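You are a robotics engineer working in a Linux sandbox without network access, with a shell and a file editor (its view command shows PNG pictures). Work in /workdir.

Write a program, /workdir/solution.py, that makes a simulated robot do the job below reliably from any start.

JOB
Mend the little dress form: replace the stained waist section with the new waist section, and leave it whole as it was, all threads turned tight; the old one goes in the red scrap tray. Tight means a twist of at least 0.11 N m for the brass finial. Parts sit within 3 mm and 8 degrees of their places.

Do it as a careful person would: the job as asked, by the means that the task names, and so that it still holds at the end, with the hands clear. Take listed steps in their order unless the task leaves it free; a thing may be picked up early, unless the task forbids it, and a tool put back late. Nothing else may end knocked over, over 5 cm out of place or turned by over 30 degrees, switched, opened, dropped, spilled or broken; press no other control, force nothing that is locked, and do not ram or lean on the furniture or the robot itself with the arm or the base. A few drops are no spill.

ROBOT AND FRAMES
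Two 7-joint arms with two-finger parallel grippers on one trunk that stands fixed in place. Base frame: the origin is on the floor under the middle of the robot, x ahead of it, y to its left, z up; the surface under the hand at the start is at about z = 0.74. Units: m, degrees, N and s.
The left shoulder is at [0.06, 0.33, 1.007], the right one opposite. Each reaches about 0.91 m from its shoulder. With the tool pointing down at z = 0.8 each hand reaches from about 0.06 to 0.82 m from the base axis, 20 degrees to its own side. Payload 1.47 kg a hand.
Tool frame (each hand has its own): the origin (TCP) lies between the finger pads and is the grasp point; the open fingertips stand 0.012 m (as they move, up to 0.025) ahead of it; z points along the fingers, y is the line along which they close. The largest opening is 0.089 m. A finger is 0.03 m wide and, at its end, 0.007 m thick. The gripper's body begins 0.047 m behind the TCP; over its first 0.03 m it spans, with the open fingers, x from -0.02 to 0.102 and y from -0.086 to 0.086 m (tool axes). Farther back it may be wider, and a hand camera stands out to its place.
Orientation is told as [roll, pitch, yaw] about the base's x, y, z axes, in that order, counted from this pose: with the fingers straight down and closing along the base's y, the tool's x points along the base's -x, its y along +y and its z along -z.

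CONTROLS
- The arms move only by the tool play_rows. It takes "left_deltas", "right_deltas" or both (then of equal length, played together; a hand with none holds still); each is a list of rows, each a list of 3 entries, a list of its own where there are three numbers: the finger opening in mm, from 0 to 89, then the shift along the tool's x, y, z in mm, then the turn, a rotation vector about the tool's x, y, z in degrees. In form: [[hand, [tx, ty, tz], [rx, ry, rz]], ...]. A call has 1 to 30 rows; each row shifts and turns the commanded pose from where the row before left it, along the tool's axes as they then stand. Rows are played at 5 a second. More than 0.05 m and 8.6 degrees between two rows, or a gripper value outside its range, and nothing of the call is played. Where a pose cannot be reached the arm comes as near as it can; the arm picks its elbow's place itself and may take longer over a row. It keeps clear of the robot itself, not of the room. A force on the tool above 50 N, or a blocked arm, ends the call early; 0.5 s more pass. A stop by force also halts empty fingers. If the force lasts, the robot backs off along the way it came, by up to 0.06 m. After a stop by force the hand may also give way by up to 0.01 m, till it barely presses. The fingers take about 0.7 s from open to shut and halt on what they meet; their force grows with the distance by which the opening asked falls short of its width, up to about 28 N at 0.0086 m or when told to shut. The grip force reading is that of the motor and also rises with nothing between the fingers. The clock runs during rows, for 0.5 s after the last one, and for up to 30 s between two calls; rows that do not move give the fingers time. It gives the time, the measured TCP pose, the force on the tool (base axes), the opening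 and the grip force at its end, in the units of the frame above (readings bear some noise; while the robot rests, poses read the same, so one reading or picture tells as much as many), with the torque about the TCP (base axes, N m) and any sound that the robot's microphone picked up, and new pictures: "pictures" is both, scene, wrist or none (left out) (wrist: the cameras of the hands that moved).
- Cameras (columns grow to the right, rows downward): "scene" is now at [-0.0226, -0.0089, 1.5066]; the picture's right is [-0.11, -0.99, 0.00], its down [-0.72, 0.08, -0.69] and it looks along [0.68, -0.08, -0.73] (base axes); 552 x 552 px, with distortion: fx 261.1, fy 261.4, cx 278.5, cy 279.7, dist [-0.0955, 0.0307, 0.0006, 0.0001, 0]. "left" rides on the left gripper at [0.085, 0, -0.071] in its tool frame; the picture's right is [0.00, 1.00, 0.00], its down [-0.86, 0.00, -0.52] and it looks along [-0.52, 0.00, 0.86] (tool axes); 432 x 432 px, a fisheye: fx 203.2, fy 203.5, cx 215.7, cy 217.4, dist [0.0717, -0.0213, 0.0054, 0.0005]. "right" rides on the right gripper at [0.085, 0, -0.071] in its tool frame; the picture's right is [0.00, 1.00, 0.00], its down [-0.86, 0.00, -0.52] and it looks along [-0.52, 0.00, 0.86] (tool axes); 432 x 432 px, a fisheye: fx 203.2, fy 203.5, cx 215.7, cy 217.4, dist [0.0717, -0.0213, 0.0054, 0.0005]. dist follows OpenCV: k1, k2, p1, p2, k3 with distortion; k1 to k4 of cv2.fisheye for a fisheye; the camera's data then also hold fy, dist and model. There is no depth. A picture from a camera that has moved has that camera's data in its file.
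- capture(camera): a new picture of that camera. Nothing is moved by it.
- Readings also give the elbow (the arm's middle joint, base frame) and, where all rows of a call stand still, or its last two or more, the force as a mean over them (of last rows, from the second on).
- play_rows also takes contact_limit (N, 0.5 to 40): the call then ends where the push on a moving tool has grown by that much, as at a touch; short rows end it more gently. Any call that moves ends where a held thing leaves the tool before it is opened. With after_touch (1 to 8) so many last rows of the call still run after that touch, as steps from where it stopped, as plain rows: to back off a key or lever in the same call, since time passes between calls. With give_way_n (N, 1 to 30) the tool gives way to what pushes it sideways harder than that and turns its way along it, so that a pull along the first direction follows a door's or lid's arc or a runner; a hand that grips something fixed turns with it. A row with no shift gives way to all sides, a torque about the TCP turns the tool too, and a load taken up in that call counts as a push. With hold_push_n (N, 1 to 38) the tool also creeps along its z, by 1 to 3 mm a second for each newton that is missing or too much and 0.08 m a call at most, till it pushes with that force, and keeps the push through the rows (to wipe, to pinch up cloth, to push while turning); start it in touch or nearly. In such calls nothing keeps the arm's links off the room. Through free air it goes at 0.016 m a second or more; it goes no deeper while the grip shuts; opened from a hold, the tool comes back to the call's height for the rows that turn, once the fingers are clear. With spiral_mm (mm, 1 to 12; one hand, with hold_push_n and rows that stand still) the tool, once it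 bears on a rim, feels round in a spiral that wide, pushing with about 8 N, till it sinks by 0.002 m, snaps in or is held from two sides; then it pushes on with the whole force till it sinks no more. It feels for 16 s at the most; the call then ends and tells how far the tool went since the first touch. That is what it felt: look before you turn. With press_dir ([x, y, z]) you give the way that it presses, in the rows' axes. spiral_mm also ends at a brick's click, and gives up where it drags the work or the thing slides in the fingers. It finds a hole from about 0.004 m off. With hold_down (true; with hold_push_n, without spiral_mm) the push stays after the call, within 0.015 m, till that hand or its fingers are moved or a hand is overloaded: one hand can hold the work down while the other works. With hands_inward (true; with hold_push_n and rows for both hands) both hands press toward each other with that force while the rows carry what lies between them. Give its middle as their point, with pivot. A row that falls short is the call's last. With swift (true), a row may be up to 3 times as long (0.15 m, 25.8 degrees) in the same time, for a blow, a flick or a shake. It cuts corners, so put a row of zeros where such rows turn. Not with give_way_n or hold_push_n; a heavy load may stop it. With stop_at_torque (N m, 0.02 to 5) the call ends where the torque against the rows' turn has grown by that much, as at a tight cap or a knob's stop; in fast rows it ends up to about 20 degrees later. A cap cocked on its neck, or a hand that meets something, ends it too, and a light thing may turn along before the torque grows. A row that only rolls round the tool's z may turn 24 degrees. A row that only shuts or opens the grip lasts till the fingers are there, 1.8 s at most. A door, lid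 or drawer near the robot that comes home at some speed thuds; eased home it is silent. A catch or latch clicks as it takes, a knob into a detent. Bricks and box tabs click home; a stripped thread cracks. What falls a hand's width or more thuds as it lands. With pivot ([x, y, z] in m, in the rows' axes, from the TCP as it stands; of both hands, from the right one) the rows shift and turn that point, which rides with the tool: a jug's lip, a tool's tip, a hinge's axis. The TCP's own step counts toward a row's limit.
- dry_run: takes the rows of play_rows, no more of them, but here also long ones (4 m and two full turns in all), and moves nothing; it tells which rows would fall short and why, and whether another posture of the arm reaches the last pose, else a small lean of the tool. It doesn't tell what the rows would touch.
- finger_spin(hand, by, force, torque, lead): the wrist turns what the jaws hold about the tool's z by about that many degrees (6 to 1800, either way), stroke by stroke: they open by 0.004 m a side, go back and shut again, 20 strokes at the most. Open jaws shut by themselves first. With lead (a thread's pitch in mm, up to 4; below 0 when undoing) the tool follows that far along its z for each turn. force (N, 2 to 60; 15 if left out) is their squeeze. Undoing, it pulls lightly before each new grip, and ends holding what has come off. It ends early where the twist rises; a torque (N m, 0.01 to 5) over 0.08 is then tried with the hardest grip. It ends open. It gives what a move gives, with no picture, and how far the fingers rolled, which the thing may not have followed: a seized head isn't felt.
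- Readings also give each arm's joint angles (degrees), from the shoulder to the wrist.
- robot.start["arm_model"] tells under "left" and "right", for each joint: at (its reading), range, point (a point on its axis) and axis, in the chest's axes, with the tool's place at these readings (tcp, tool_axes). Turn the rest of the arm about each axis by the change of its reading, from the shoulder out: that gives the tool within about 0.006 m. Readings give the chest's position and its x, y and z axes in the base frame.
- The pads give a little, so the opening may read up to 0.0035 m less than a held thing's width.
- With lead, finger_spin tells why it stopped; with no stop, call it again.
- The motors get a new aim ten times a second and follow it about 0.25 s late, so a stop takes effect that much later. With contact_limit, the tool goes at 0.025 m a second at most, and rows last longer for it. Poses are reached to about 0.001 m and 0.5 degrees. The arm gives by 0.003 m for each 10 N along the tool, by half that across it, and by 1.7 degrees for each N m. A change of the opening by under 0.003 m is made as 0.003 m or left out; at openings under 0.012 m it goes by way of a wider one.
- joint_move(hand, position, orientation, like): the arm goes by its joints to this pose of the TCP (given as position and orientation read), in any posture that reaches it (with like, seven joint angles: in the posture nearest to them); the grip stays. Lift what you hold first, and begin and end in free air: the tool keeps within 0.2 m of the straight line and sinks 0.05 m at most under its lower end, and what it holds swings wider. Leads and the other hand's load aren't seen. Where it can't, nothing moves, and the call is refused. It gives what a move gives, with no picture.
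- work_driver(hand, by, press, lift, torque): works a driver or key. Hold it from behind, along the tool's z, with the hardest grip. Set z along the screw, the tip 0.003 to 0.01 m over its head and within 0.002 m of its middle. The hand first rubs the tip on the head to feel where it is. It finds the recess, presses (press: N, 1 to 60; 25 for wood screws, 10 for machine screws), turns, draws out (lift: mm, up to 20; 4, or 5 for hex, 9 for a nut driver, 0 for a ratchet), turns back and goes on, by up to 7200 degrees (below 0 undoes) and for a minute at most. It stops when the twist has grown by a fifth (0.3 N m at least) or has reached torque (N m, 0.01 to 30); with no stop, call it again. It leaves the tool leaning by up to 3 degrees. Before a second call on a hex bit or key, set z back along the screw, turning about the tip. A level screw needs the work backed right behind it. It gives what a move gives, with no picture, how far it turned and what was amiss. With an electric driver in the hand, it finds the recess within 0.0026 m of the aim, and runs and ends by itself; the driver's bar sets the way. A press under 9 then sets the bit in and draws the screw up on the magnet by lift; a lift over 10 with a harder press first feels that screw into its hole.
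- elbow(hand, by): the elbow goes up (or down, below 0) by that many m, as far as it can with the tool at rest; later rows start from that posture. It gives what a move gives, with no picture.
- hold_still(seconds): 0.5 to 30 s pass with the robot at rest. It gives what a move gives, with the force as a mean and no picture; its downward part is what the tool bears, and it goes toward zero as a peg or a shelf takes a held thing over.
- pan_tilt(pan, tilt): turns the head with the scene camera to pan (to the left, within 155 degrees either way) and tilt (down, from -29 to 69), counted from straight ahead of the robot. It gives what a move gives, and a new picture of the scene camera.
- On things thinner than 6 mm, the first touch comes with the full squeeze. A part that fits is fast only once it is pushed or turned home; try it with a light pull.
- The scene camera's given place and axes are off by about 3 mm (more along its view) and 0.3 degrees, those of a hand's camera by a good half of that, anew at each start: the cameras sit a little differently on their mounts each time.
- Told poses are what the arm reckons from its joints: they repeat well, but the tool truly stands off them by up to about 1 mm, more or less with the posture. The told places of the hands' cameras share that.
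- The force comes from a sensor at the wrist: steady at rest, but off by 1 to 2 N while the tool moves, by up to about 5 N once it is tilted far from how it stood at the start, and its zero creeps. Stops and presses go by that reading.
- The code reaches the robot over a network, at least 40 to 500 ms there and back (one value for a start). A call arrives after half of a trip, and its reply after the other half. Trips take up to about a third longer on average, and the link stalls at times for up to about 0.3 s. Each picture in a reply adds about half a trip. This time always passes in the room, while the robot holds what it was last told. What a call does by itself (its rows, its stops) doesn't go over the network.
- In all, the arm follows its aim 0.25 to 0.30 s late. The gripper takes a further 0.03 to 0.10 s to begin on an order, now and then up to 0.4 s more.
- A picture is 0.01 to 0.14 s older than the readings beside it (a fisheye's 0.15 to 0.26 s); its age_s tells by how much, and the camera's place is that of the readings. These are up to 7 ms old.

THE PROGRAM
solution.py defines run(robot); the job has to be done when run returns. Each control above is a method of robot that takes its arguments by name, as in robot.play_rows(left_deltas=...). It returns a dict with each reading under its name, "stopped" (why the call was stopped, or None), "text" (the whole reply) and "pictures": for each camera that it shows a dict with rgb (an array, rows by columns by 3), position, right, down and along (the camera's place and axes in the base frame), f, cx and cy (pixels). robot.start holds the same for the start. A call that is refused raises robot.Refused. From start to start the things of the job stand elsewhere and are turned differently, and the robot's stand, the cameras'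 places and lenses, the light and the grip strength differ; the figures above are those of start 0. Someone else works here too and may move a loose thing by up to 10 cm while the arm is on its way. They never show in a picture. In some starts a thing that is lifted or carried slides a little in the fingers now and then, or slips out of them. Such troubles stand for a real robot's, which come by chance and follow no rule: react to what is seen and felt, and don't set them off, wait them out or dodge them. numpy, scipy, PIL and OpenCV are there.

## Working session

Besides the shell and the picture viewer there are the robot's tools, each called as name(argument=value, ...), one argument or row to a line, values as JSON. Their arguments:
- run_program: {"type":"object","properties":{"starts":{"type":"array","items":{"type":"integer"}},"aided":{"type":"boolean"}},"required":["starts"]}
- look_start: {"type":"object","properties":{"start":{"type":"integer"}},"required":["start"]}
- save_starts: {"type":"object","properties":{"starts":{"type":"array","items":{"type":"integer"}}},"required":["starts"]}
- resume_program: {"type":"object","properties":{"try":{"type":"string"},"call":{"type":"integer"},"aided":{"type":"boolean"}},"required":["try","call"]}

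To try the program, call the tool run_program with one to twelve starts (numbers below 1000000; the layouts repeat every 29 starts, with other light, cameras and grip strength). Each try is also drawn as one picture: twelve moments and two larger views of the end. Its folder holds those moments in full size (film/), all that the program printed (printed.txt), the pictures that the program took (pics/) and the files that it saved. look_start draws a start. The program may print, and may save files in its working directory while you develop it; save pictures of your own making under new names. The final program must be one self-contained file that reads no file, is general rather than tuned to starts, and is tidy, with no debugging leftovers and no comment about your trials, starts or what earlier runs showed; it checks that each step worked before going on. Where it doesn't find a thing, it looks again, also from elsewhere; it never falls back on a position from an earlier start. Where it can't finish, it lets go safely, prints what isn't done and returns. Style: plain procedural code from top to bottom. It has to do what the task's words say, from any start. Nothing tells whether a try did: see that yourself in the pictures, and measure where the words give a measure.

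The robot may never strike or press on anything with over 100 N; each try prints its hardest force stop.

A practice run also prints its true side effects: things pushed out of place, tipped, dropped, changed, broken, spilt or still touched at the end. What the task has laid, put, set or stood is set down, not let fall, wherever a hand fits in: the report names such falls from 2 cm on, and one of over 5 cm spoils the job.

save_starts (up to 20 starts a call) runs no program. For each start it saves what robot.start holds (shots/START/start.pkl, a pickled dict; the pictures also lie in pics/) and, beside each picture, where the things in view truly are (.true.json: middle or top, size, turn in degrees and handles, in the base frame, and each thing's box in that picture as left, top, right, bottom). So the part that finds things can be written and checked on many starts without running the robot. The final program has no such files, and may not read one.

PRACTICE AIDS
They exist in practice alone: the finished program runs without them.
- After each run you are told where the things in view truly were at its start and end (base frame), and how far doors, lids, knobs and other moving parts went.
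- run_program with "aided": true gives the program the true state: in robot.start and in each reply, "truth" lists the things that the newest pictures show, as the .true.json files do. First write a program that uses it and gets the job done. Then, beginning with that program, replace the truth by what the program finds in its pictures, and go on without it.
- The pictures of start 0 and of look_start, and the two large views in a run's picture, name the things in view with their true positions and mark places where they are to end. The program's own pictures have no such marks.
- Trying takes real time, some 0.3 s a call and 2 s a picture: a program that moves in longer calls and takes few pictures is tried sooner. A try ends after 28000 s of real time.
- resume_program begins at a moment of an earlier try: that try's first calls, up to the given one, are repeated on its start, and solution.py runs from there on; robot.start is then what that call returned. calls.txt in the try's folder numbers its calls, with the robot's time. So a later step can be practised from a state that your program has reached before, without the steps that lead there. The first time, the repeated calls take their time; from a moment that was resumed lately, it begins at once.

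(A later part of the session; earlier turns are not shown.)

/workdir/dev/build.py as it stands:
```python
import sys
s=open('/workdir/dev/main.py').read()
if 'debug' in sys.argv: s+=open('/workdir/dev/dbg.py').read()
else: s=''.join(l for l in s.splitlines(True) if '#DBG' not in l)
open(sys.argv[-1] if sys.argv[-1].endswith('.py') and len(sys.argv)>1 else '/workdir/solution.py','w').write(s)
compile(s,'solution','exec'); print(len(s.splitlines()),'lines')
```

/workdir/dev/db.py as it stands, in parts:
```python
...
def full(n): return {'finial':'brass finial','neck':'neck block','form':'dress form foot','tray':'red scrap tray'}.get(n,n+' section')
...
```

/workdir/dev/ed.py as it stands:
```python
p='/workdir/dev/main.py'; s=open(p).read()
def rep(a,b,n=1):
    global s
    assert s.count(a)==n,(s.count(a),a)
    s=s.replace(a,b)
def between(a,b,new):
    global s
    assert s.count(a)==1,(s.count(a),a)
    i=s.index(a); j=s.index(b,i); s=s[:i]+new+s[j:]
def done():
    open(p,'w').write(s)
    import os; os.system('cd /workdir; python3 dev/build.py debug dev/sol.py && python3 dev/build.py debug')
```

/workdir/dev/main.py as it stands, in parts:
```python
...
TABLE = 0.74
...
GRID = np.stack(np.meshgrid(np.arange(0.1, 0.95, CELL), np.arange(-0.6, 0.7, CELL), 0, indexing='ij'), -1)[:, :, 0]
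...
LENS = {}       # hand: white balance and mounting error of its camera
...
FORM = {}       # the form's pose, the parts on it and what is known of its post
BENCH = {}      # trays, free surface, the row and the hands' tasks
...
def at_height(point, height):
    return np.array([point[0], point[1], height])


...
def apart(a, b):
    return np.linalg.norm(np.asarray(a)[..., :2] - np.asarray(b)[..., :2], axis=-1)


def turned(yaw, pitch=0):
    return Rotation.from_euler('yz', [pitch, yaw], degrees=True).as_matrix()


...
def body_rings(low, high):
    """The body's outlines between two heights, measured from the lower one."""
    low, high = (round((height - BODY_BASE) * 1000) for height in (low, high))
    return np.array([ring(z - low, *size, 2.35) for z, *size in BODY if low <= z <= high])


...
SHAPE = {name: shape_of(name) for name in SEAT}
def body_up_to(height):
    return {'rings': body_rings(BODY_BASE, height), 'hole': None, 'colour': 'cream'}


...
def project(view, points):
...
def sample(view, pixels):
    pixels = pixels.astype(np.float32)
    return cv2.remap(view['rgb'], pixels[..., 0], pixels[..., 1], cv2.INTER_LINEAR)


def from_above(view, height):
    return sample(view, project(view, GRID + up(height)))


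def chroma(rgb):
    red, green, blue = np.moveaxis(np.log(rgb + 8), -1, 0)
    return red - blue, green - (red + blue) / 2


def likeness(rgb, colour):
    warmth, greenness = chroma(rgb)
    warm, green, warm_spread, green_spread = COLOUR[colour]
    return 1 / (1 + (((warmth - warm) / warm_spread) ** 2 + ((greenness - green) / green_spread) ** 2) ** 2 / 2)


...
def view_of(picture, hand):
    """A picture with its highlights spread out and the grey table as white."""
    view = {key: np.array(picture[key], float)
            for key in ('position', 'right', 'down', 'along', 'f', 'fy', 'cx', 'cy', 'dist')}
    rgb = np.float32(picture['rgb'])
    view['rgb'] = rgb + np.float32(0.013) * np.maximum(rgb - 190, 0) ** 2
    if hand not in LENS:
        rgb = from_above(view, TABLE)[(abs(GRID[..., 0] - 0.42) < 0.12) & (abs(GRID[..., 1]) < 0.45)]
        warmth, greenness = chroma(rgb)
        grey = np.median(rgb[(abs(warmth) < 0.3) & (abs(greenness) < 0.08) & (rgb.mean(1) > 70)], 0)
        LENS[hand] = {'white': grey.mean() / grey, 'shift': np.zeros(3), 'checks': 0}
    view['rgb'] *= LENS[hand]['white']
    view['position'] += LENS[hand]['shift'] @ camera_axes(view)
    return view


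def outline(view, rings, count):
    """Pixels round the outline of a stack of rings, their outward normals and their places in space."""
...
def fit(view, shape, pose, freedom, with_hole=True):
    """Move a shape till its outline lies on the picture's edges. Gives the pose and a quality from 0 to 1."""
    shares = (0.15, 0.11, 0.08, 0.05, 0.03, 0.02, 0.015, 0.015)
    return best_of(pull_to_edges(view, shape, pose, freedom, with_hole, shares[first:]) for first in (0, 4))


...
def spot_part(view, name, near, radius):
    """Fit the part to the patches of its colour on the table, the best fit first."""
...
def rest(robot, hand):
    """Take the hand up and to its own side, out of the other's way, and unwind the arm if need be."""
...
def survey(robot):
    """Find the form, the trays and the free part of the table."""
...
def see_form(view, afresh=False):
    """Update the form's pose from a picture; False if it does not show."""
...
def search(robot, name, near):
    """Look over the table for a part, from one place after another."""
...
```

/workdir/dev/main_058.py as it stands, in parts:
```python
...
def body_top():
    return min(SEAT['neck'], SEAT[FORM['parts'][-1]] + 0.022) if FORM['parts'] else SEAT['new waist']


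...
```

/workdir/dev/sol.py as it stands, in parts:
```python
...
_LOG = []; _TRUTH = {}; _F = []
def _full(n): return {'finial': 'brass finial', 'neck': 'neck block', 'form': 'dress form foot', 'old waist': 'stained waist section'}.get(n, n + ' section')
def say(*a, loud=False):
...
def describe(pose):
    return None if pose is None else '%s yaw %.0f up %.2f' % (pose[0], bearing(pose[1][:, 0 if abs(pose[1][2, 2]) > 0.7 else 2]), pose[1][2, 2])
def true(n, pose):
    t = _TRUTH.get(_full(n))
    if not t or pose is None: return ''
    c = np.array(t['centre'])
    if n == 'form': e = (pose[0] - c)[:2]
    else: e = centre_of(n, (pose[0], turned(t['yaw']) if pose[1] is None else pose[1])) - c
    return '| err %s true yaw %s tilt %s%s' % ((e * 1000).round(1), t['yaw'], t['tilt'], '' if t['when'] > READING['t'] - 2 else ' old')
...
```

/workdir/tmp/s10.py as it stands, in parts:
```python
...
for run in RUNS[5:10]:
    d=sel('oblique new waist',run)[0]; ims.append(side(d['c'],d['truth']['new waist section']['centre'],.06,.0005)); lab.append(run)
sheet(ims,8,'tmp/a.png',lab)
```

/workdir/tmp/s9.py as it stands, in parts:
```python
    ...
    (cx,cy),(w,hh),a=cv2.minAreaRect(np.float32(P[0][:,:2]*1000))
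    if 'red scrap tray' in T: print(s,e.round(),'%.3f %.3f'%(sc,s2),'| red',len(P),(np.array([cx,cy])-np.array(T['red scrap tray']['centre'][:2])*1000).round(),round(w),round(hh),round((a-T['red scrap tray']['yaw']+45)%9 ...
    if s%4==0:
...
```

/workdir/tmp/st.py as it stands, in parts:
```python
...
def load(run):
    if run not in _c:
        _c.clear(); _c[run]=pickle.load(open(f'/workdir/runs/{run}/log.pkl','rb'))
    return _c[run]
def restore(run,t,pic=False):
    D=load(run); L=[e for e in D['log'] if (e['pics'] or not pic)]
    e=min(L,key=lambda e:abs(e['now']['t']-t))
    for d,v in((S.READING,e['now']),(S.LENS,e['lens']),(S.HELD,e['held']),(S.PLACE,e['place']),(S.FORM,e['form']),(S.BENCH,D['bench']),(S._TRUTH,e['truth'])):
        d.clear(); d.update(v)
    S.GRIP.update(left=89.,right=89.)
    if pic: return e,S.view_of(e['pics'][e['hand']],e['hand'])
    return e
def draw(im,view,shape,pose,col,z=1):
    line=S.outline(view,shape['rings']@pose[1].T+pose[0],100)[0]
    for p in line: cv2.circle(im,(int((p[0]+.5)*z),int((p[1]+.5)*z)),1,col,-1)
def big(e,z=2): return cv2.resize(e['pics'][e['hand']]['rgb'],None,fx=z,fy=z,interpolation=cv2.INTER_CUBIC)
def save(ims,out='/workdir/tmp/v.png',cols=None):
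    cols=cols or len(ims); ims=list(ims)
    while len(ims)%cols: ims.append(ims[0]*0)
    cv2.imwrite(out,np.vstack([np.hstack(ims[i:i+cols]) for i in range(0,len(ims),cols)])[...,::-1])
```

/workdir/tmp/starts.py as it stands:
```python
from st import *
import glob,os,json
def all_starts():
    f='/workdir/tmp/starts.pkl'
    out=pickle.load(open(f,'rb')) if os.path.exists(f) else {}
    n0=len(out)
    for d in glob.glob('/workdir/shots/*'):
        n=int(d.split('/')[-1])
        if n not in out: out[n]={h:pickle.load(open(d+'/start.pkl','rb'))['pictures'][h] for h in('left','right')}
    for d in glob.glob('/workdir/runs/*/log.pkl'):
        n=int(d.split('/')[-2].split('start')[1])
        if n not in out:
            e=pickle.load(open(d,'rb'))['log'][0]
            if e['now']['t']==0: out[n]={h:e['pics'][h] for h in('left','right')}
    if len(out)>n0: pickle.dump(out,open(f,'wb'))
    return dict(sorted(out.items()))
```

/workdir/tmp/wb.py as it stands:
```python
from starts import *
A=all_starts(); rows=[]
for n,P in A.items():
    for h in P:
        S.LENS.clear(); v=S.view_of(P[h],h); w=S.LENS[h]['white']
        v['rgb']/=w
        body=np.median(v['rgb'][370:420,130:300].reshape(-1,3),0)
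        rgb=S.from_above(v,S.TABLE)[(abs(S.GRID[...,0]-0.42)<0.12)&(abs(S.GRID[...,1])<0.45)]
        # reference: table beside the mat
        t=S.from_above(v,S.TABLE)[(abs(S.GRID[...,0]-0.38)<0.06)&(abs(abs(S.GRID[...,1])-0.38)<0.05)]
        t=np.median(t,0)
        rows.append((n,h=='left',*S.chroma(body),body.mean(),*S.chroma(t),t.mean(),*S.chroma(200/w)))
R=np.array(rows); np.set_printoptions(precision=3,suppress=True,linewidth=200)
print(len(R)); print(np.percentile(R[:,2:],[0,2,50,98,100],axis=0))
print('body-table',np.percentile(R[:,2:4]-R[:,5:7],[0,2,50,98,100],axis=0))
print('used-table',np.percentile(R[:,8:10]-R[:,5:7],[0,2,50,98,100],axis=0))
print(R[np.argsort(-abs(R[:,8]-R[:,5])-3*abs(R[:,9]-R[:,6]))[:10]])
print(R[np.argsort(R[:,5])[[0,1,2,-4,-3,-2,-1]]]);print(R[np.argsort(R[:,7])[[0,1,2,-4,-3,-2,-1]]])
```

```bash
cd /workdir/dev; cat > p9.py <<'E'
import ed; from ed import *
between("def view_of(picture, hand):","    view['rgb'] *= LENS",'''def white_balance(view):
    """Gains that make the table grey. Its colour is close to that of the white gripper, low in the picture."""
    warm, green = chroma(np.median(view['rgb'][370:420, 130:300], (0, 1)))
    rgb = from_above(view, TABLE)[(abs(GRID[..., 0] - 0.42) < 0.12) & (abs(GRID[..., 1]) < 0.45)]
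    warmth, greenness = chroma(rgb)
    grey = np.median(rgb[(abs(warmth - warm + 0.09) < 0.25) & (abs(greenness - green) < 0.06) & (rgb.mean(1) > 70)], 0)
    return grey.mean() / grey


def view_of(picture, hand):
    """A picture with its highlights spread out and its colour cast taken off."""
    view = {key: np.array(picture[key], float)
            for key in ('position', 'right', 'down', 'along', 'f', 'fy', 'cx', 'cy', 'dist')}
    rgb = np.float32(picture['rgb'])
    view['rgb'] = rgb + np.float32(0.013) * np.maximum(rgb - 190, 0) ** 2
    if hand not in LENS:
        LENS[hand] = {'white': white_balance(view), 'shift': np.zeros(3), 'checks': 0}
''')
done()
E
python3 p9.py; cd ../tmp; python3 wb.py | head -18; cat > t1.py <<'E'
from st import *
D=load('058_start62')
S.LENS.clear()
for h in('left','right'): S.view_of(D['log'][0]['pics'][h],h)
L=dict(S.LENS); print(L)
ims=[]
for e in D['log']:
    if e['pics'] and e['now']['t']>0:
        restore('058_start62',e['now']['t'],True); S.LENS.update(L); v=S.view_of(e['pics'][e['hand']],e['hand'])
        S.see_form(v,True)
        f=S.spot_part(v,'new waist',np.array([0.567,0.309,0]),0.06); print('   ',[(S.describe(p),round(q,2)) for p,q in f])
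        ims+= [np.uint8(np.clip(v['rgb']*0.8,0,255)), np.uint8(255*np.stack([S.likeness(v['rgb'],c) for c in('cream','green','brass')],-1))]
save(ims[:4]+ims[6:8]+ims[10:12],cols=4)
E
python3 t1.py
```

```text
1479 lines
1479 lines
310
[[ -0.235  -0.107 123.333  -0.267  -0.091 130.84   -0.268  -0.133]
 [ -0.047  -0.041 132.907  -0.13   -0.047 137.718  -0.129  -0.04 ]
 [  0.105  -0.018 164.667   0.017  -0.015 171.135   0.019  -0.02 ]
 [  0.241   0.009 215.98    0.16    0.084 214.698   0.164   0.007]
 [  0.556   0.014 236.672   0.41    0.091 230.48    0.457   0.017]]
body-table [[-0.014 -0.111]
 [ 0.01  -0.093]
 [ 0.094  0.   ]
 [ 0.172  0.013]
 [ 0.188  0.023]]
used-table [[-0.043 -0.111]
 [-0.03  -0.094]
 [-0.002 -0.002]
 [ 0.05   0.01 ]
 [ 0.068  0.013]]
[[2076.       0.       0.09    -0.02   157.333   -0.006    0.09   155.805    0.028   -0.021]
 [2018.       0.       0.097   -0.037  175.667   -0.005    0.055  162.129    0.047   -0.038]
{'left': {'white': array([0.7696, 1.1203, 1.2378], dtype=float32), 'shift': array([0., 0., 0.]), 'checks': 0}, 'right': {'white': array([0.9664, 1.0202, 1.0152], dtype=float32), 'shift': array([0., 0., 0.]), 'checks': 0}}
form [0.6176 0.1287 0.795 ] -101.7 q0.43 
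    []
form [0.6159 0.1287 0.795 ] -102.3 q0.43 
    []
form [0.6159 0.1309 0.795 ] -98.7 q0.36 
    []
form [0.6164 0.126  0.795 ] -99.5 q0.67 
    []
form [0.6176 0.1276 0.795 ] -102.0 q0.40 
    []
form [0.6172 0.1294 0.795 ] -101.6 q0.38 
    []
form [0.6132 0.1178 0.795 ] -100.1 q0.17 
    [('[0.5666 0.3076 0.7432] yaw -91 up 1.00', np.float64(0.9))]
```

View /workdir/tmp/v.png

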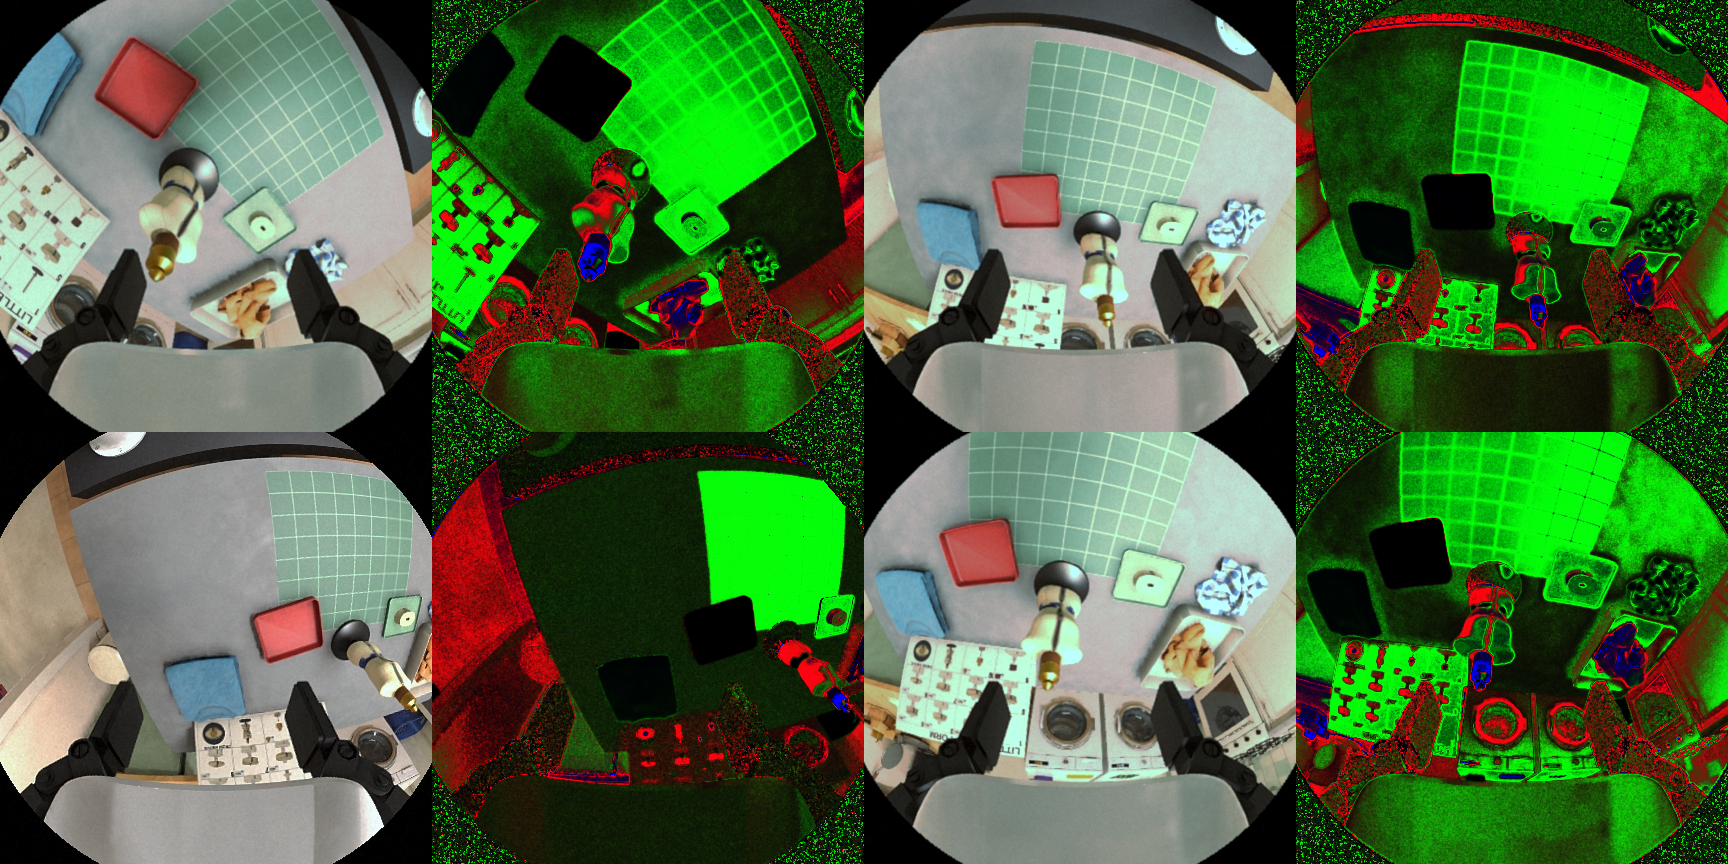

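```bash
cd /workdir/tmp; cat > t2.py <<'E'
from st import *
D=load('058_start62')
W=np.full((520,1040,3),255,np.uint8)
def dots(px,col):
    for r,g,b in px:
        cv2.circle(W,(int(b*2),int(519-r*2)),0,col,-1); cv2.circle(W,(520+int(b*2),int(519-g*2)),0,col,-1)
allc=[];allt=[]
for e in D['log']:
    if e['pics'] and e['now']['t']>0 and e['hand']=='left':
        e,v=restore('058_start62',e['now']['t'],True)
        raw=cv2.GaussianBlur(np.float32(e['pics']['left']['rgb']),(0,0),0.7); v['rgb']=raw
        m=np.zeros(raw.shape[:2],np.uint8)
        line=S.outline(v,S.body_rings(0.872,0.938)@S.turned(-100).T+[0.618,0.129,0.872],100)[0]
        cv2.fillPoly(m,[line.astype(np.int32)],1); m=cv2.erode(m,np.ones((5,5)))
        allc.append(raw[m>0])
        t=S.from_above(v,S.TABLE)[(abs(S.GRID[...,0]-0.38)<0.08)&(abs(abs(S.GRID[...,1]-0.05)-0.36)<0.06)]
        allt.append(t[t.sum(1)>50])
        print(e['now']['t'],'waist top',S.sample(v,S.project(v,np.array([[[0.567,0.33,0.766],[0.567,0.29,0.766],[0.567,0.36,0.744],[0.6,0.33,0.744]]])))[0].round().tolist())
dots(np.vstack(allt)[::3],(0,0,255)); dots(np.vstack(allc),(255,0,0))
for k in range(0,256,50):
    for o in(0,520): cv2.line(W,(o+2*k,0),(o+2*k,519),(200,200,200)); 
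    cv2.line(W,(0,519-2*k),(1039,519-2*k),(200,200,200))
save([W])
E
python3 t2.py
```

```text
7.8 waist top [[254.0, 244.0, 201.0], [255.0, 243.0, 199.0], [252.0, 228.0, 185.0], [248.0, 222.0, 178.0]]
11.6 waist top [[255.0, 255.0, 217.0], [255.0, 255.0, 215.0], [255.0, 247.0, 203.0], [254.0, 252.0, 208.0]]
17.4 waist top [[254.0, 255.0, 218.0], [254.0, 254.0, 210.0], [255.0, 252.0, 206.0], [254.0, 251.0, 206.0]]
34.8 waist top [[254.0, 249.0, 206.0], [255.0, 247.0, 204.0], [253.0, 230.0, 187.0], [250.0, 225.0, 182.0]]
38.8 waist top [[254.0, 253.0, 217.0], [254.0, 254.0, 216.0], [255.0, 248.0, 205.0], [253.0, 250.0, 206.0]]
```

View /workdir/tmp/v.png

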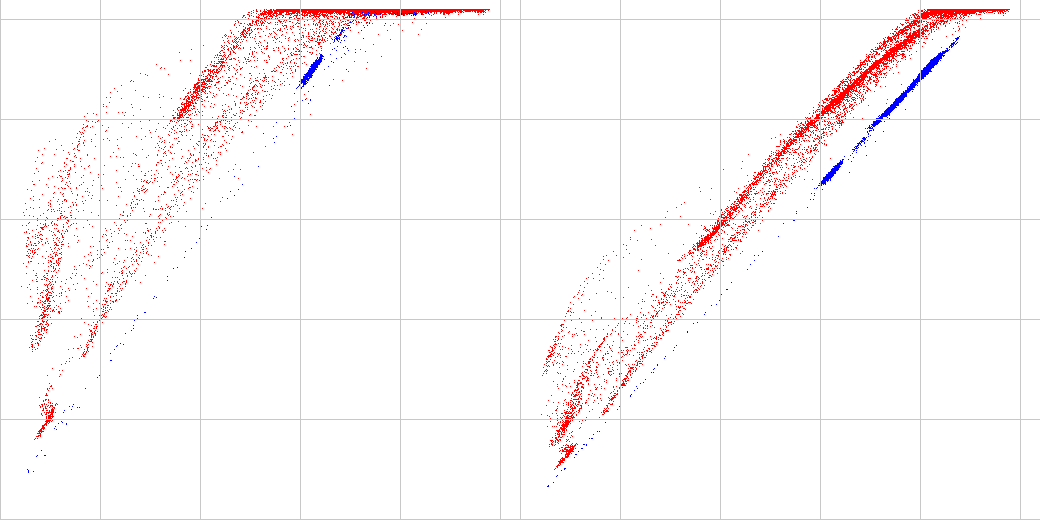

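```bash
cd /workdir/dev; cat > p10.py <<'E'
import ed; from ed import *
rep("""    view['rgb'] *= LENS[hand]['white']
""","""    view['rgb'] *= LENS[hand]['white']
    red, green, blue = np.moveaxis(view['rgb'], -1, 0)
    view['rgb'][..., 0] = np.maximum(red, (rgb[..., 0] > 248) * green * np.sqrt(green / (blue + 1)))
""")
rep('''"""A picture with its highlights spread out and its colour cast taken off."""''','''"""A picture with its highlights spread out, its colour cast taken off and burnt-out red made up from the rest."""''')
done()
E
python3 p10.py; cd ../tmp; python3 t1.py
```

```text
1481 lines
1481 lines
{'left': {'white': array([0.7696, 1.1203, 1.2378], dtype=float32), 'shift': array([0., 0., 0.]), 'checks': 0}, 'right': {'white': array([0.9664, 1.0202, 1.0152], dtype=float32), 'shift': array([0., 0., 0.]), 'checks': 0}}
form [0.6174 0.1287 0.795 ] -101.8 q0.71 
    [('[0.5716 0.3257 0.7397] yaw -83 up 1.00', np.float64(0.56)), ('[0.5892 0.2793 0.7447] yaw -81 up 1.00', np.float64(0.38)), ('[0.5134 0.327  0.7393] yaw 78 up 1.00', np.float64(0.25))]
form [0.6163 0.1287 0.795 ] -102.1 q0.65 
    [('[0.5798 0.3147 0.7445] yaw 109 up 1.00', np.float64(0.39)), ('[0.5393 0.3241 0.744 ] yaw 83 up 1.00', np.float64(0.34)), ('[0.5413 0.2765 0.7446] yaw -117 up 1.00', np.float64(0.32)), ('[0.5854 0.2607 0.7438] yaw 34 up 1.00', np.float64(0.28)), ('[0.5772 0.3477 0.7387] yaw 152 up 1.00', np.float64(0.27))]
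form [0.6189 0.1295 0.795 ] 83.7 q0.47 
    [('[0.5778 0.2756 0.744 ] yaw 145 up 1.00', np.float64(0.39)), ('[0.5822 0.3418 0.7403] yaw 67 up 1.00', np.float64(0.36)), ('[0.535  0.2766 0.744 ] yaw 84 up 1.00', np.float64(0.36)), ('[0.534  0.3381 0.7403] yaw -95 up 1.00', np.float64(0.33))]
form [0.6164 0.1259 0.795 ] -99.7 q0.70 
    [('[0.5654 0.3063 0.7436] yaw -91 up 1.00', np.float64(0.86))]
form [0.6175 0.1275 0.795 ] -102.9 q0.65 
    [('[0.5714 0.3243 0.7398] yaw -88 up 1.00', np.float64(0.51)), ('[0.591  0.2735 0.7445] yaw -79 up 1.00', np.float64(0.37)), ('[0.522  0.3306 0.7396] yaw -160 up 1.00', np.float64(0.23))]
form [0.6178 0.1289 0.795 ] -101.2 q0.58 
    [('[0.5425 0.3376 0.7443] yaw 1 up 1.00', np.float64(0.37)), ('[0.5863 0.2777 0.7446] yaw 95 up 1.00', np.float64(0.35)), ('[0.5837 0.3201 0.7396] yaw 53 up 1.00', np.float64(0.35)), ('[0.5343 0.2756 0.7442] yaw 89 up 1.00', np.float64(0.33))]
form [0.6132 0.1178 0.795 ] -100.1 q0.17 
    [('[0.5666 0.3076 0.7432] yaw -91 up 1.00', np.float64(0.9))]
```

View /workdir/tmp/v.png

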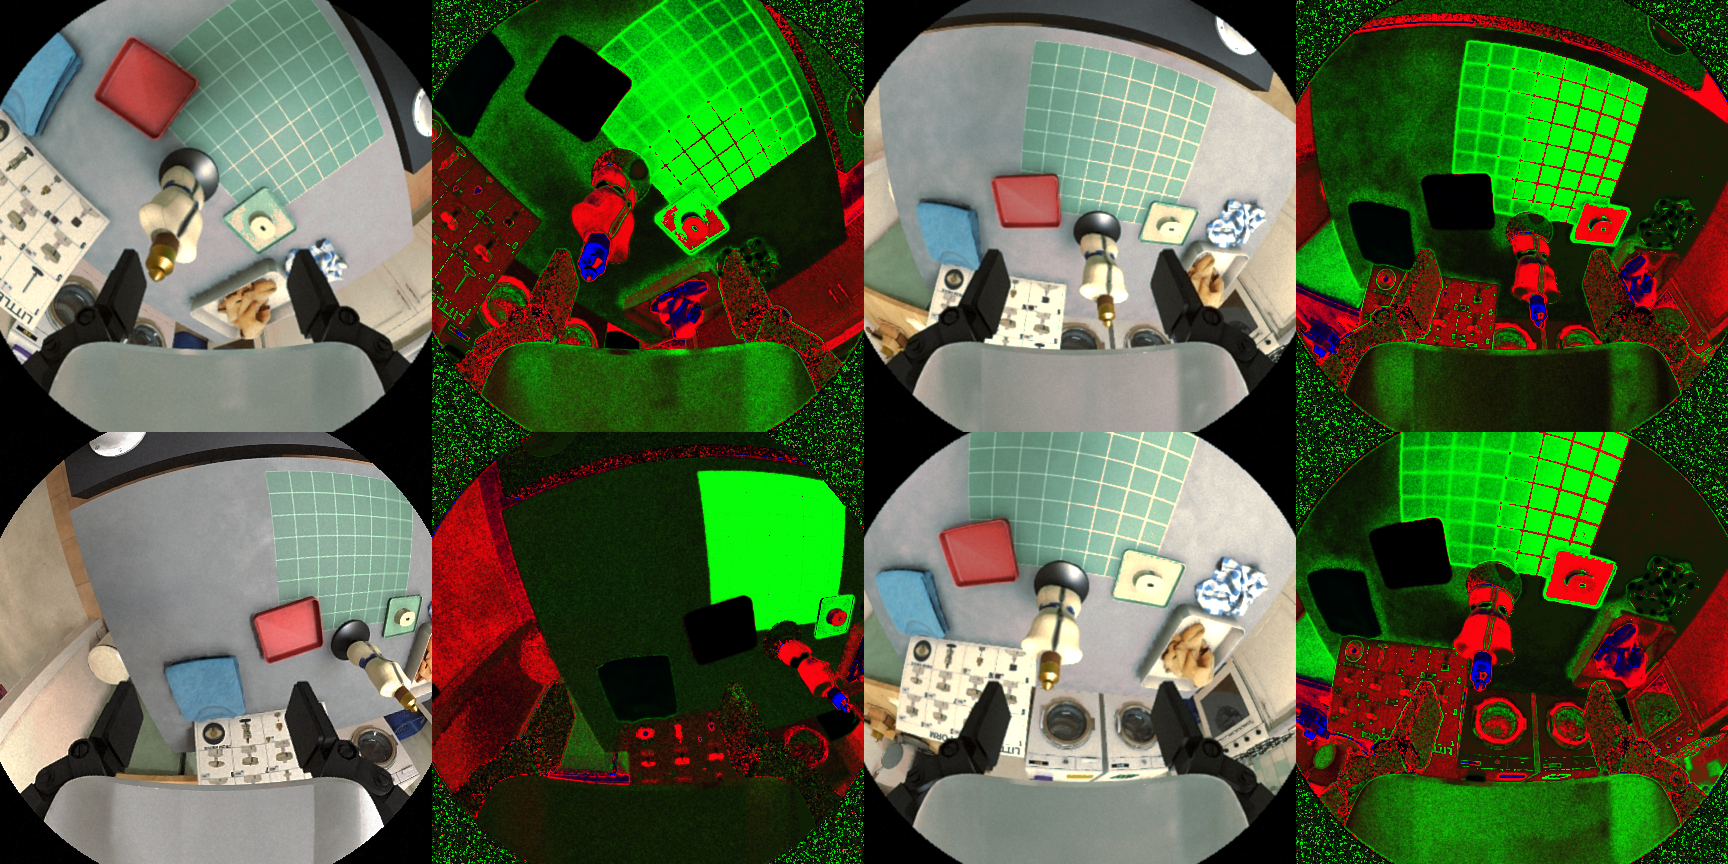

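```bash
cd /workdir/tmp; cat > sv.py <<'E'
from starts import *
A=all_starts()
T={}
for n in range(29):
    th={}
    for f in glob.glob(f'/workdir/shots/{n}/pics/*.true.json'):
        j=json.load(open(f))
        for t in (j['things'] if isinstance(j,dict) else j):
            if 'centre' in t: th[t['name']]=np.array(t['centre'])
    T[n]=th
class R: pass
S.say=lambda *a,**k:None
rows=[]
for n,P in A.items():
    for k in (S.READING,S.LENS,S.PLACE,S.FORM,S.BENCH): k.clear()
    r=R(); r.start={'pictures':P}
    try: S.survey(r)
    except Exception as x: print(n,'needs another look',repr(x)); continue
    t=T[n%29]
    e=[S.apart(S.FORM['pose'][0],t['dress form foot']),S.apart(S.BENCH['tray'],t['red scrap tray']),S.apart(S.BENCH['spares'],t['new waist section'])]
    bare=S.BENCH['bare'][(abs(S.GRID[...,0]-0.34)<0.03)&(abs(S.GRID[...,1])<0.48)].mean()
    rows.append((n,*np.array(e)*1000,bare,S.BENCH['edge']))
R=np.array(rows); print(len(R)); print(np.percentile(R[:,1:],[0,5,50,95,100],axis=0))
for c,sg in((1,-1),(2,-1),(3,-1),(4,1)): print(R[np.argsort(sg*R[:,c])[:3]])
for l in range(29):
    e=R[R[:,0]%29==l][:,5]
    if np.ptp(e)>0.02: print(l,R[R[:,0]%29==l][:,[0,5]].tolist())
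E
time python3 sv.py
```

```text
Traceback (most recent call last):
  File "/workdir/tmp/sv.py", line 20, in <module>
    e=[S.apart(S.FORM['pose'][0],t['dress form foot']),S.apart(S.BENCH['tray'],t['red scrap tray']),S.apart(S.BENCH['spares'],t['new waist section'])]
                                                                               ~^^^^^^^^^^^^^^^^^^
KeyError: 'red scrap tray'

real	0m2.450s
user	0m1.971s
sys	0m0.660s
```

```bash
cd /workdir/tmp; python3 - <<'E'
import json
j=json.load(open('/workdir/shots/1/pics/000_scene.true.json'))
for t in (j['things'] if isinstance(j,dict) else j):
    if 'tray' in t['name']: print(t)
E
sed -i "s/if 'centre' in t: th\[t\['name'\]\]=np.array(t\['centre'\])/if 'centre' in t or 'top' in t: th[t['name']]=np.array(t.get('centre',t.get('top')))/" sv.py; time python3 sv.py
```

```text
{'name': 'red scrap tray', 'top': [0.482, -0.175, 0.744], 'size': [0.14, 0.12], 'yaw': -105.0}
{'name': 'red scrap tray', 'centre': [0.482, -0.175, 0.752], 'size': [0.15, 0.13, 0.025], 'yaw': -105.0, 'tilt': 0, 'foot_top_z': [0.74, 0.765], 'box': [305, 275, 421, 362]}
155
[[ 1.      0.6516  0.5     0.9344  0.1845]
 [ 1.8028  1.3457  1.0826  0.9367  0.187 ]
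 [ 5.3852  4.3156  4.5     0.9992  0.192 ]
 [ 9.0042  7.8802 10.0623  1.      0.2895]
 [ 9.6566  9.0139 16.9189  1.      0.2945]]
[[  68.        9.6566    7.6631    3.1623    1.        0.287 ]
 [2050.        9.2195    6.4905    8.5147    0.9974    0.2895]
 [   9.        9.1241    8.7537    5.2202    0.9349    0.2895]]
[[  48.        9.0139    9.0139    5.0249    0.9761    0.287 ]
 [   9.        9.1241    8.7537    5.2202    0.9349    0.2895]
 [2020.        9.0139    8.75      6.7268    0.9384    0.287 ]]
[[  62.        6.8007    3.3649   16.9189    0.9896    0.192 ]
 [  34.        4.717     5.4354   13.8654    0.9948    0.2395]
 [2069.        7.3824    2.0336   13.6015    0.9974    0.292 ]]
[[2016.        5.3852    3.3958    0.7071    0.9344    0.2395]
 [   9.        9.1241    8.7537    5.2202    0.9349    0.2895]
 [  71.        4.1231    4.0697    7.1063    0.9349    0.1895]]
real	1m13.450s
user	0m51.352s
sys	0m23.028s
```

```bash
cd /workdir/tmp; cat > sq.py <<'E'
from starts import *
A=all_starts()
T={}
for n in range(29):
    th={}
    for f in glob.glob(f'/workdir/shots/{n}/pics/*.true.json'):
        j=json.load(open(f))
        for t in (j['things'] if isinstance(j,dict) else j):
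            if 'centre' in t: th[t['name']]=t
    T[n]=th
rows=[]
for n,P in A.items():
    S.LENS.clear(); t=T[n%29]; r=[n]
    for h in P:
        v=S.view_of(P[h],h)
        f=t['dress form foot']; w=t['new waist section']
        r+=[S.fit(v,S.body_up_to(0.949),(S.at_height(f['centre'],0.795),S.turned(f['yaw'])),S.STANDING)[1],
            S.fit(v,S.SHAPE['new waist'],(S.at_height(w['centre'],0.744),S.turned(w['yaw'])),S.LEVEL)[1],(P[h]['rgb'][:300,...,0]>248).mean()]
    rows.append(r)
R=np.array(rows); np.set_printoptions(precision=2,suppress=True)
print(np.percentile(R[:,1:],[0,5,25,50,95,100],axis=0))
for c in (1,2,4,5): print(R[np.argsort(R[:,c])[:4]])
print(R[np.argsort(-R[:,3]-R[:,6])[:8]])
E
python3 sq.py
```

```text
[[0.46 0.42 0.   0.24 0.3  0.  ]
 [0.53 0.55 0.   0.44 0.47 0.  ]
 [0.6  0.78 0.   0.55 0.69 0.  ]
 [0.66 0.86 0.01 0.63 0.78 0.01]
 [0.74 0.91 0.08 0.72 0.87 0.08]
 [0.78 0.94 0.38 0.77 0.92 0.17]]
[[2070.      0.46    0.8     0.14    0.59    0.71    0.01]
 [  65.      0.46    0.42    0.24    0.44    0.73    0.  ]
 [  26.      0.48    0.84    0.05    0.65    0.71    0.01]
 [2059.      0.49    0.5     0.05    0.62    0.86    0.02]]
[[  65.      0.46    0.42    0.24    0.44    0.73    0.  ]
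 [2051.      0.51    0.47    0.14    0.67    0.42    0.  ]
 [  62.      0.53    0.49    0.38    0.51    0.47    0.13]
 [  68.      0.63    0.5     0.      0.59    0.8     0.01]]
[[  73.      0.58    0.85    0.04    0.24    0.61    0.  ]
 [2045.      0.63    0.79    0.      0.25    0.78    0.01]
 [2037.      0.72    0.9     0.01    0.27    0.84    0.01]
 [  15.      0.65    0.82    0.01    0.28    0.59    0.01]]
[[  61.      0.7     0.75    0.      0.7     0.3     0.  ]
 [  32.      0.75    0.91    0.      0.65    0.32    0.01]
 [2075.      0.66    0.89    0.02    0.43    0.34    0.14]
 [2004.      0.67    0.65    0.      0.68    0.38    0.01]]
[[  62.      0.53    0.49    0.38    0.51    0.47    0.13]
 [  65.      0.46    0.42    0.24    0.44    0.73    0.  ]
 [2043.      0.53    0.5     0.17    0.72    0.9     0.  ]
 [  27.      0.68    0.79    0.      0.63    0.51    0.17]
 [2075.      0.66    0.89    0.02    0.43    0.34    0.14]
 [2070.      0.46    0.8     0.14    0.59    0.71    0.01]
 [  59.      0.54    0.86    0.11    0.66    0.83    0.03]
 [2054.      0.69    0.91    0.      0.68    0.66    0.14]]
```

```bash
cd /workdir; grep -v '#DBG' dev/main_058.py > tmp/old.py; cd tmp; cat > cmp.py <<'E'
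from st import *
import old as O
for run in sys.argv[1:]:
    D=load(run); res={}
    S.LENS.clear(); O.LENS.clear()
    for h in('left','right'): S.view_of(D['log'][0]['pics'][h],h); O.view_of(D['log'][0]['pics'][h],h)
    L=D['log']
    for e,nx in zip(L[1:],L[2:]):
        if not e['pics']: continue
        h=e['hand']; vs=[]
        for M in (O,S):
            M.LENS[h]['shift']=e['lens'][h]['shift']; vs.append(M.view_of(e['pics'][h],h))
        jobs=[]
        if nx['form']['pose'] is not e['form']['pose'] and not np.allclose(nx['form']['pose'][0],e['form']['pose'][0],atol=1e-7):
            S.FORM.update(e['form']); jobs.append(('form',S.body_up_to(S.body_top()),nx['form']['pose'],S.STANDING))
        for n,p in nx['place'].items():
            if n not in e['place'] or not np.allclose(p[0],e['place'][n][0],atol=1e-7): jobs.append((S.SHAPE[n]['colour'],S.SHAPE[n],p,S.LEVEL))
        for k,sh,p,fr in jobs:
            res.setdefault((h,k),[]).append([M.fit(v,sh,p,fr)[1] for M,v in zip((O,S),vs)])
    for k,v in res.items():
        v=np.array(v); print(run,k,len(v),'min',v.min(0).round(2),'mean',v.mean(0).round(2),'worst drop %.2f'%(v[:,1]-v[:,0]).min())
E
python3 cmp.py 058_start65 058_start59
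```

```text
058_start65 ('left', 'form') 5 min [0.59 0.62] mean [0.64 0.64] worst drop -0.00
058_start65 ('left', 'cream') 1 min [0.73 0.86] mean [0.73 0.86] worst drop 0.14
058_start65 ('right', 'form') 27 min [0.44 0.44] mean [0.66 0.66] worst drop -0.01
058_start65 ('right', 'brass') 5 min [0.78 0.77] mean [0.86 0.86] worst drop -0.00
058_start65 ('right', 'brown') 3 min [0.81 0.81] mean [0.82 0.82] worst drop -0.00
058_start65 ('right', 'cream') 16 min [0.76 0.76] mean [0.89 0.89] worst drop -0.00
058_start65 ('left', 'brass') 7 min [0.75 0.75] mean [0.82 0.82] worst drop -0.00
058_start59 ('left', 'form') 5 min [0.53 0.63] mean [0.65 0.69] worst drop 0.01
058_start59 ('left', 'cream') 3 min [0.84 0.86] mean [0.89 0.89] worst drop -0.01
058_start59 ('right', 'form') 27 min [0.54 0.54] mean [0.73 0.73] worst drop -0.01
058_start59 ('right', 'brass') 3 min [0.74 0.74] mean [0.86 0.86] worst drop -0.00
058_start59 ('right', 'brown') 3 min [0.74 0.74] mean [0.77 0.77] worst drop -0.00
058_start59 ('right', 'cream') 16 min [0.8  0.83] mean [0.91 0.91] worst drop -0.00
```

```bash
cd /workdir; cat > tmp/q.py <<'E'
import re,glob,sys,numpy as np
Q={}
for pat in sys.argv[1:]:
  for f in sorted(glob.glob(f'/workdir/runs/{pat}_*/log.txt')):
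    ctx=''
    for l in open(f):
        w=l.split()
        if len(w)>1 and w[1]=='----': ctx=' '.join(w[2:])
        m=re.search(r' q(\d\.\d\d)',l)
        if m: Q.setdefault(w[1],[]).append((float(m.group(1)),f.split('/')[-2],w[0],ctx))
        if len(w)>2 and w[1]=='on' :
            v=sorted(map(float,re.findall(r'\((-?\d\.\d+)\)',l))); Q.setdefault('on',[]).append((v[-1],f.split('/')[-2],w[0],ctx))
for k,v in Q.items():
    v=[x for x in v if x[1]!='058_start62']; v.sort(); print(k,len(v),np.percentile([x[0] for x in v],[1,5,50])); print('   ',v[:8])
E
python3 tmp/q.py 040 048 058; grep -c BINDS runs/058*/log.txt | tr '\n' ' '; grep -h "^[0-9]* SPIRAL" runs/058*/log.txt | cut -c1-40
```

```text
form 1052 [0.44   0.5155 0.71  ]
    [(0.39, '058_start55', '465', 'rib post'), (0.4, '058_start71', '507', 'rib post'), (0.41, '048_start54', '522', 'rib post'), (0.42, '058_start55', '480', 'rib post'), (0.42, '058_start55', '513', 'bust post'), (0.43, '058_start58', '554', 'rib post'), (0.43, '058_start63', '483', 'rib post'), (0.43, '058_start68', '542', 'rib post')]
inspect 79 [0.    0.329 0.88 ]
    [(0.0, '040_start75', '305', 'bust row'), (0.0, '040_start75', '318', 'bust row'), (0.0, '040_start75', '333', 'bust row'), (0.32, '040_start43', '812', 'shoulder post'), (0.33, '040_start69', '520', 'new waist post'), (0.52, '040_start75', '352', 'bust row'), (0.56, '048_start56', '422', 'new waist post'), (0.61, '048_start102', '387', 'shoulder row')]
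finial 339 [0.7114 0.769  0.86  ]
    [(0.16, '048_start55', '45', ''), (0.17, '048_start55', '62', ''), (0.18, '048_start55', '28', ''), (0.7, '058_start61', '637', 'finial post'), (0.73, '048_start102', '39', ''), (0.73, '048_start56', '854', 'finial post'), (0.75, '048_start50', '37', ''), (0.75, '048_start98', '1257', 'finial post')]
top 235 [0.5234 0.55   0.77  ]
    [(0.08, '040_start37', '199', 'finial row'), (0.1, '040_start37', '207', 'finial row'), (0.52, '040_start69', '469', 'old waist tray'), (0.53, '040_start70', '315', 'old waist tray'), (0.53, '048_start51', '471', 'old waist tray'), (0.53, '048_start52', '363', 'old waist tray'), (0.53, '058_start61', '318', 'old waist tray'), (0.54, '040_start38', '357', 'old waist tray')]
held 675 [0.61 0.66 0.77]
    [(0.52, '040_start69', '421', 'bust row'), (0.59, '048_start56', '372', 'old waist tray'), (0.6, '040_start69', '450', 'rib row'), (0.6, '048_start56', '510', 'rib post'), (0.61, '048_start53', '654', 'neck post'), (0.61, '048_start56', '508', 'rib post'), (0.61, '048_start66', '690', 'neck post'), (0.61, '058_start60', '650', 'neck post')]
follow 788 [0.68 0.75 0.9 ]
    [(0.36, '040_start43', '777', 'shoulder post'), (0.4, '058_start71', '447', 'rib post'), (0.5, '040_start42', '475', 'bust post'), (0.64, '040_start70', '246', 'chest row'), (0.66, '040_start70', '484', 'chest post'), (0.67, '040_start70', '488', 'chest post'), (0.68, '040_start32', '609', 'finial post'), (0.68, '040_start48', '613', 'neck post')]
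on 229 [0.074 0.66  0.81 ]
    [(0.05, '048_start102', '367', 'shoulder row'), (0.06, '048_start56', '180', 'finial row'), (0.06, '058_start71', '454', 'rib post'), (0.11, '058_start63', '499', 'bust post'), (0.52, '048_start56', '641', 'shoulder post'), (0.58, '058_start61', '414', 'new waist post'), (0.59, '040_start70', '540', 'shoulder post'), (0.61, '040_start47', '590', 'shoulder post')]
tray 36 [0.4245 0.47   0.655 ]
    [(0.4, '058_start65', '961', 'finial post'), (0.47, '040_start43', '1153', 'finial post'), (0.47, '048_start53', '899', 'finial post'), (0.47, '048_start54', '861', 'finial post'), (0.54, '040_start47', '820', 'finial post'), (0.55, '048_start56', '867', 'finial post'), (0.58, '058_start63', '849', 'finial post'), (0.61, '040_start43', '1161', 'finial post')]
runs/058_start55/log.txt:0 runs/058_start58/log.txt:0 runs/058_start59/log.txt:0 runs/058_start60/log.txt:0 runs/058_start61/log.txt:0 runs/058_start62/log.txt:0 runs/058_start63/log.txt:0 runs/058_start64/log.txt:0 runs/058_start65/log.txt:0 runs/058_start67/log.txt:0 runs/058_start68/log.txt:0 runs/058_start71/log.txt:0 642 SPIRAL finial -0.8 r[0.6039 0.0072 1
498 SPIRAL new waist 65.5 r[ 0.585  -0.0
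542 SPIRAL rib 66.6 r[0.5821 0.0004 0.95
663 SPIRAL shoulder 6.9 r[0.5868 0.0001 
715 SPIRAL neck -0.2 r[0.5862 0.0001 0.9
752 SPIRAL finial -0.4 r[0.5855 0.0001 1
439 SPIRAL new waist 67.1 r[0.5548 0.018
477 SPIRAL rib 44.6 r[0.5529 0.0199 0.93
546 SPIRAL chest 4.5 r[0.5528 0.0206 0.9
601 SPIRAL shoulder -0.1 r[0.5556 0.0181
684 SPIRAL finial -0.3 r[0.5546 0.0182 1
454 SPIRAL new waist 67.1 l[ 0.469  -0.0
480 SPIRAL new waist 0.0 l[ 0.467  -0.01
522 SPIRAL rib 38.9 l[ 0.4666 -0.0103  0
403 SPIRAL new waist 66.8 l[0.4977 0.097
444 SPIRAL rib 41.4 l[0.4932 0.0996 0.92
469 SPIRAL rib -0.1 l[0.4938 0.0997 0.88
422 SPIRAL new waist 53.2 r[0.5173 0.129
464 SPIRAL rib 24.7 r[0.5151 0.1313 0.91
477 SPIRAL rib 0.1 r[0.5145 0.1313 0.887
572 SPIRAL chest -0.1 r[0.5139 0.13   0.
609 SPIRAL shoulder 23.3 r[0.5186 0.1299
618 SPIRAL shoulder 1.6 r[0.5187 0.1297 
480 SPIRAL new waist 50.2 r[0.6285 0.169
525 SPIRAL rib 23.6 r[0.6261 0.1714 0.91
534 SPIRAL rib 0.4 r[0.6264 0.1716 0.888
578 SPIRAL bust 2.8 r[0.6244 0.1725 0.91
435 SPIRAL new waist 46.3 r[0.6623 0.084
519 SPIRAL bust 1.9 r[0.6585 0.0844 0.91
572 SPIRAL chest -0.3 r[0.6598 0.0833 0.
617 SPIRAL shoulder 1.3 r[0.6647 0.0823 
654 SPIRAL neck -0.2 r[0.6634 0.0814 0.9
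445 SPIRAL new waist 67.5 l[0.6514 0.182
469 SPIRAL new waist -0.0 l[0.6513 0.184
543 SPIRAL bust 26.4 l[0.6465 0.1826 0.9
616 SPIRAL shoulder -0.3 l[0.6511 0.1851
650 SPIRAL neck -0.4 l[0.6513 0.1837 0.9
683 SPIRAL finial -0.0 l[0.6507 0.1843 1
464 SPIRAL new waist 45.7 r[0.5829 0.127
485 SPIRAL new waist -0.2 r[0.5834 0.126
530 SPIRAL rib 39.1 r[0.5809 0.1268 0.92
432 SPIRAL new waist 73.5 l[0.4993 0.162
578 SPIRAL chest 11.0 l[0.4955 0.1629 0.
```

```bash
cd /workdir/tmp; awk '$1>=455 && $1<=500' ../runs/058_start55/log.txt | cut -c1-140; cat > t1.py <<'E'
from st import *
ims=[]
for run,t in (('058_start55',465),('058_start55',513),('058_start71',507),('058_start58',554),('058_start63',483),('058_start68',542)):
    e,v=restore(run,t,True)
    im=big(e,2); sh=S.body_up_to(S.body_top()); pose,q=S.fit(v,sh,S.FORM['pose'],S.STANDING); draw(im,v,sh,pose,(255,0,0),2)
    im=cv2.resize(im[:700,:],None,fx=0.62,fy=0.62,interpolation=cv2.INTER_AREA)
    cv2.putText(im,'%s %.2f'%(run,q),(5,20),0,0.6,(255,255,0)); ims.append(im)
save(ims,cols=3)
E
python3 t1.py
```

```text
458 slide rib 0.1 r[0.6006 0.0065 0.8876] 85/60 F[-0.8, -0.2, -0.5] M[0.18, -0.07, -0.14] g52.1
465 form [0.6046 0.0175 0.795 ] -94.3 q0.39 
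472 form [0.5988 0.0158 0.795 ] -96.1 q0.66 
480 form [0.6047 0.0178 0.795 ] -93.8 q0.42 
480 on post rib {0.861: (0.98), 0.967: (0.04), 0.981: (0.03)}
480 ---- bust post
484 take bust right (([0.3202, 0.0761, 0.7665]), (90.32982081610629), 60) None
485 follow bust [0.3246 0.086  0.7397] yaw -90 up 1.00 q0.97 
489 follow bust [0.3244 0.0858 0.7395] yaw -90 up 1.00 q0.93 
491 grip bust r[0.3188 0.0768 0.7664] 90/60 F[-0.7, -0.8, -0.5] M[0.17, -0.07, -0.1] g58.3
495 form [0.6044 0.0175 0.795 ] -94.7 q0.68 
495 held bust moved [-1.1  0.1  0. ] lean 0.8 q0.71 
498 held bust moved [-0.1 -0.1  0. ] lean 0.6 q0.79 
500 above bust  r[0.5993 0.0078 1.0111] 86/60 F[-0.9, -0.7, -1.0] M[0.17, -0.08, -0.1] g58.3
```

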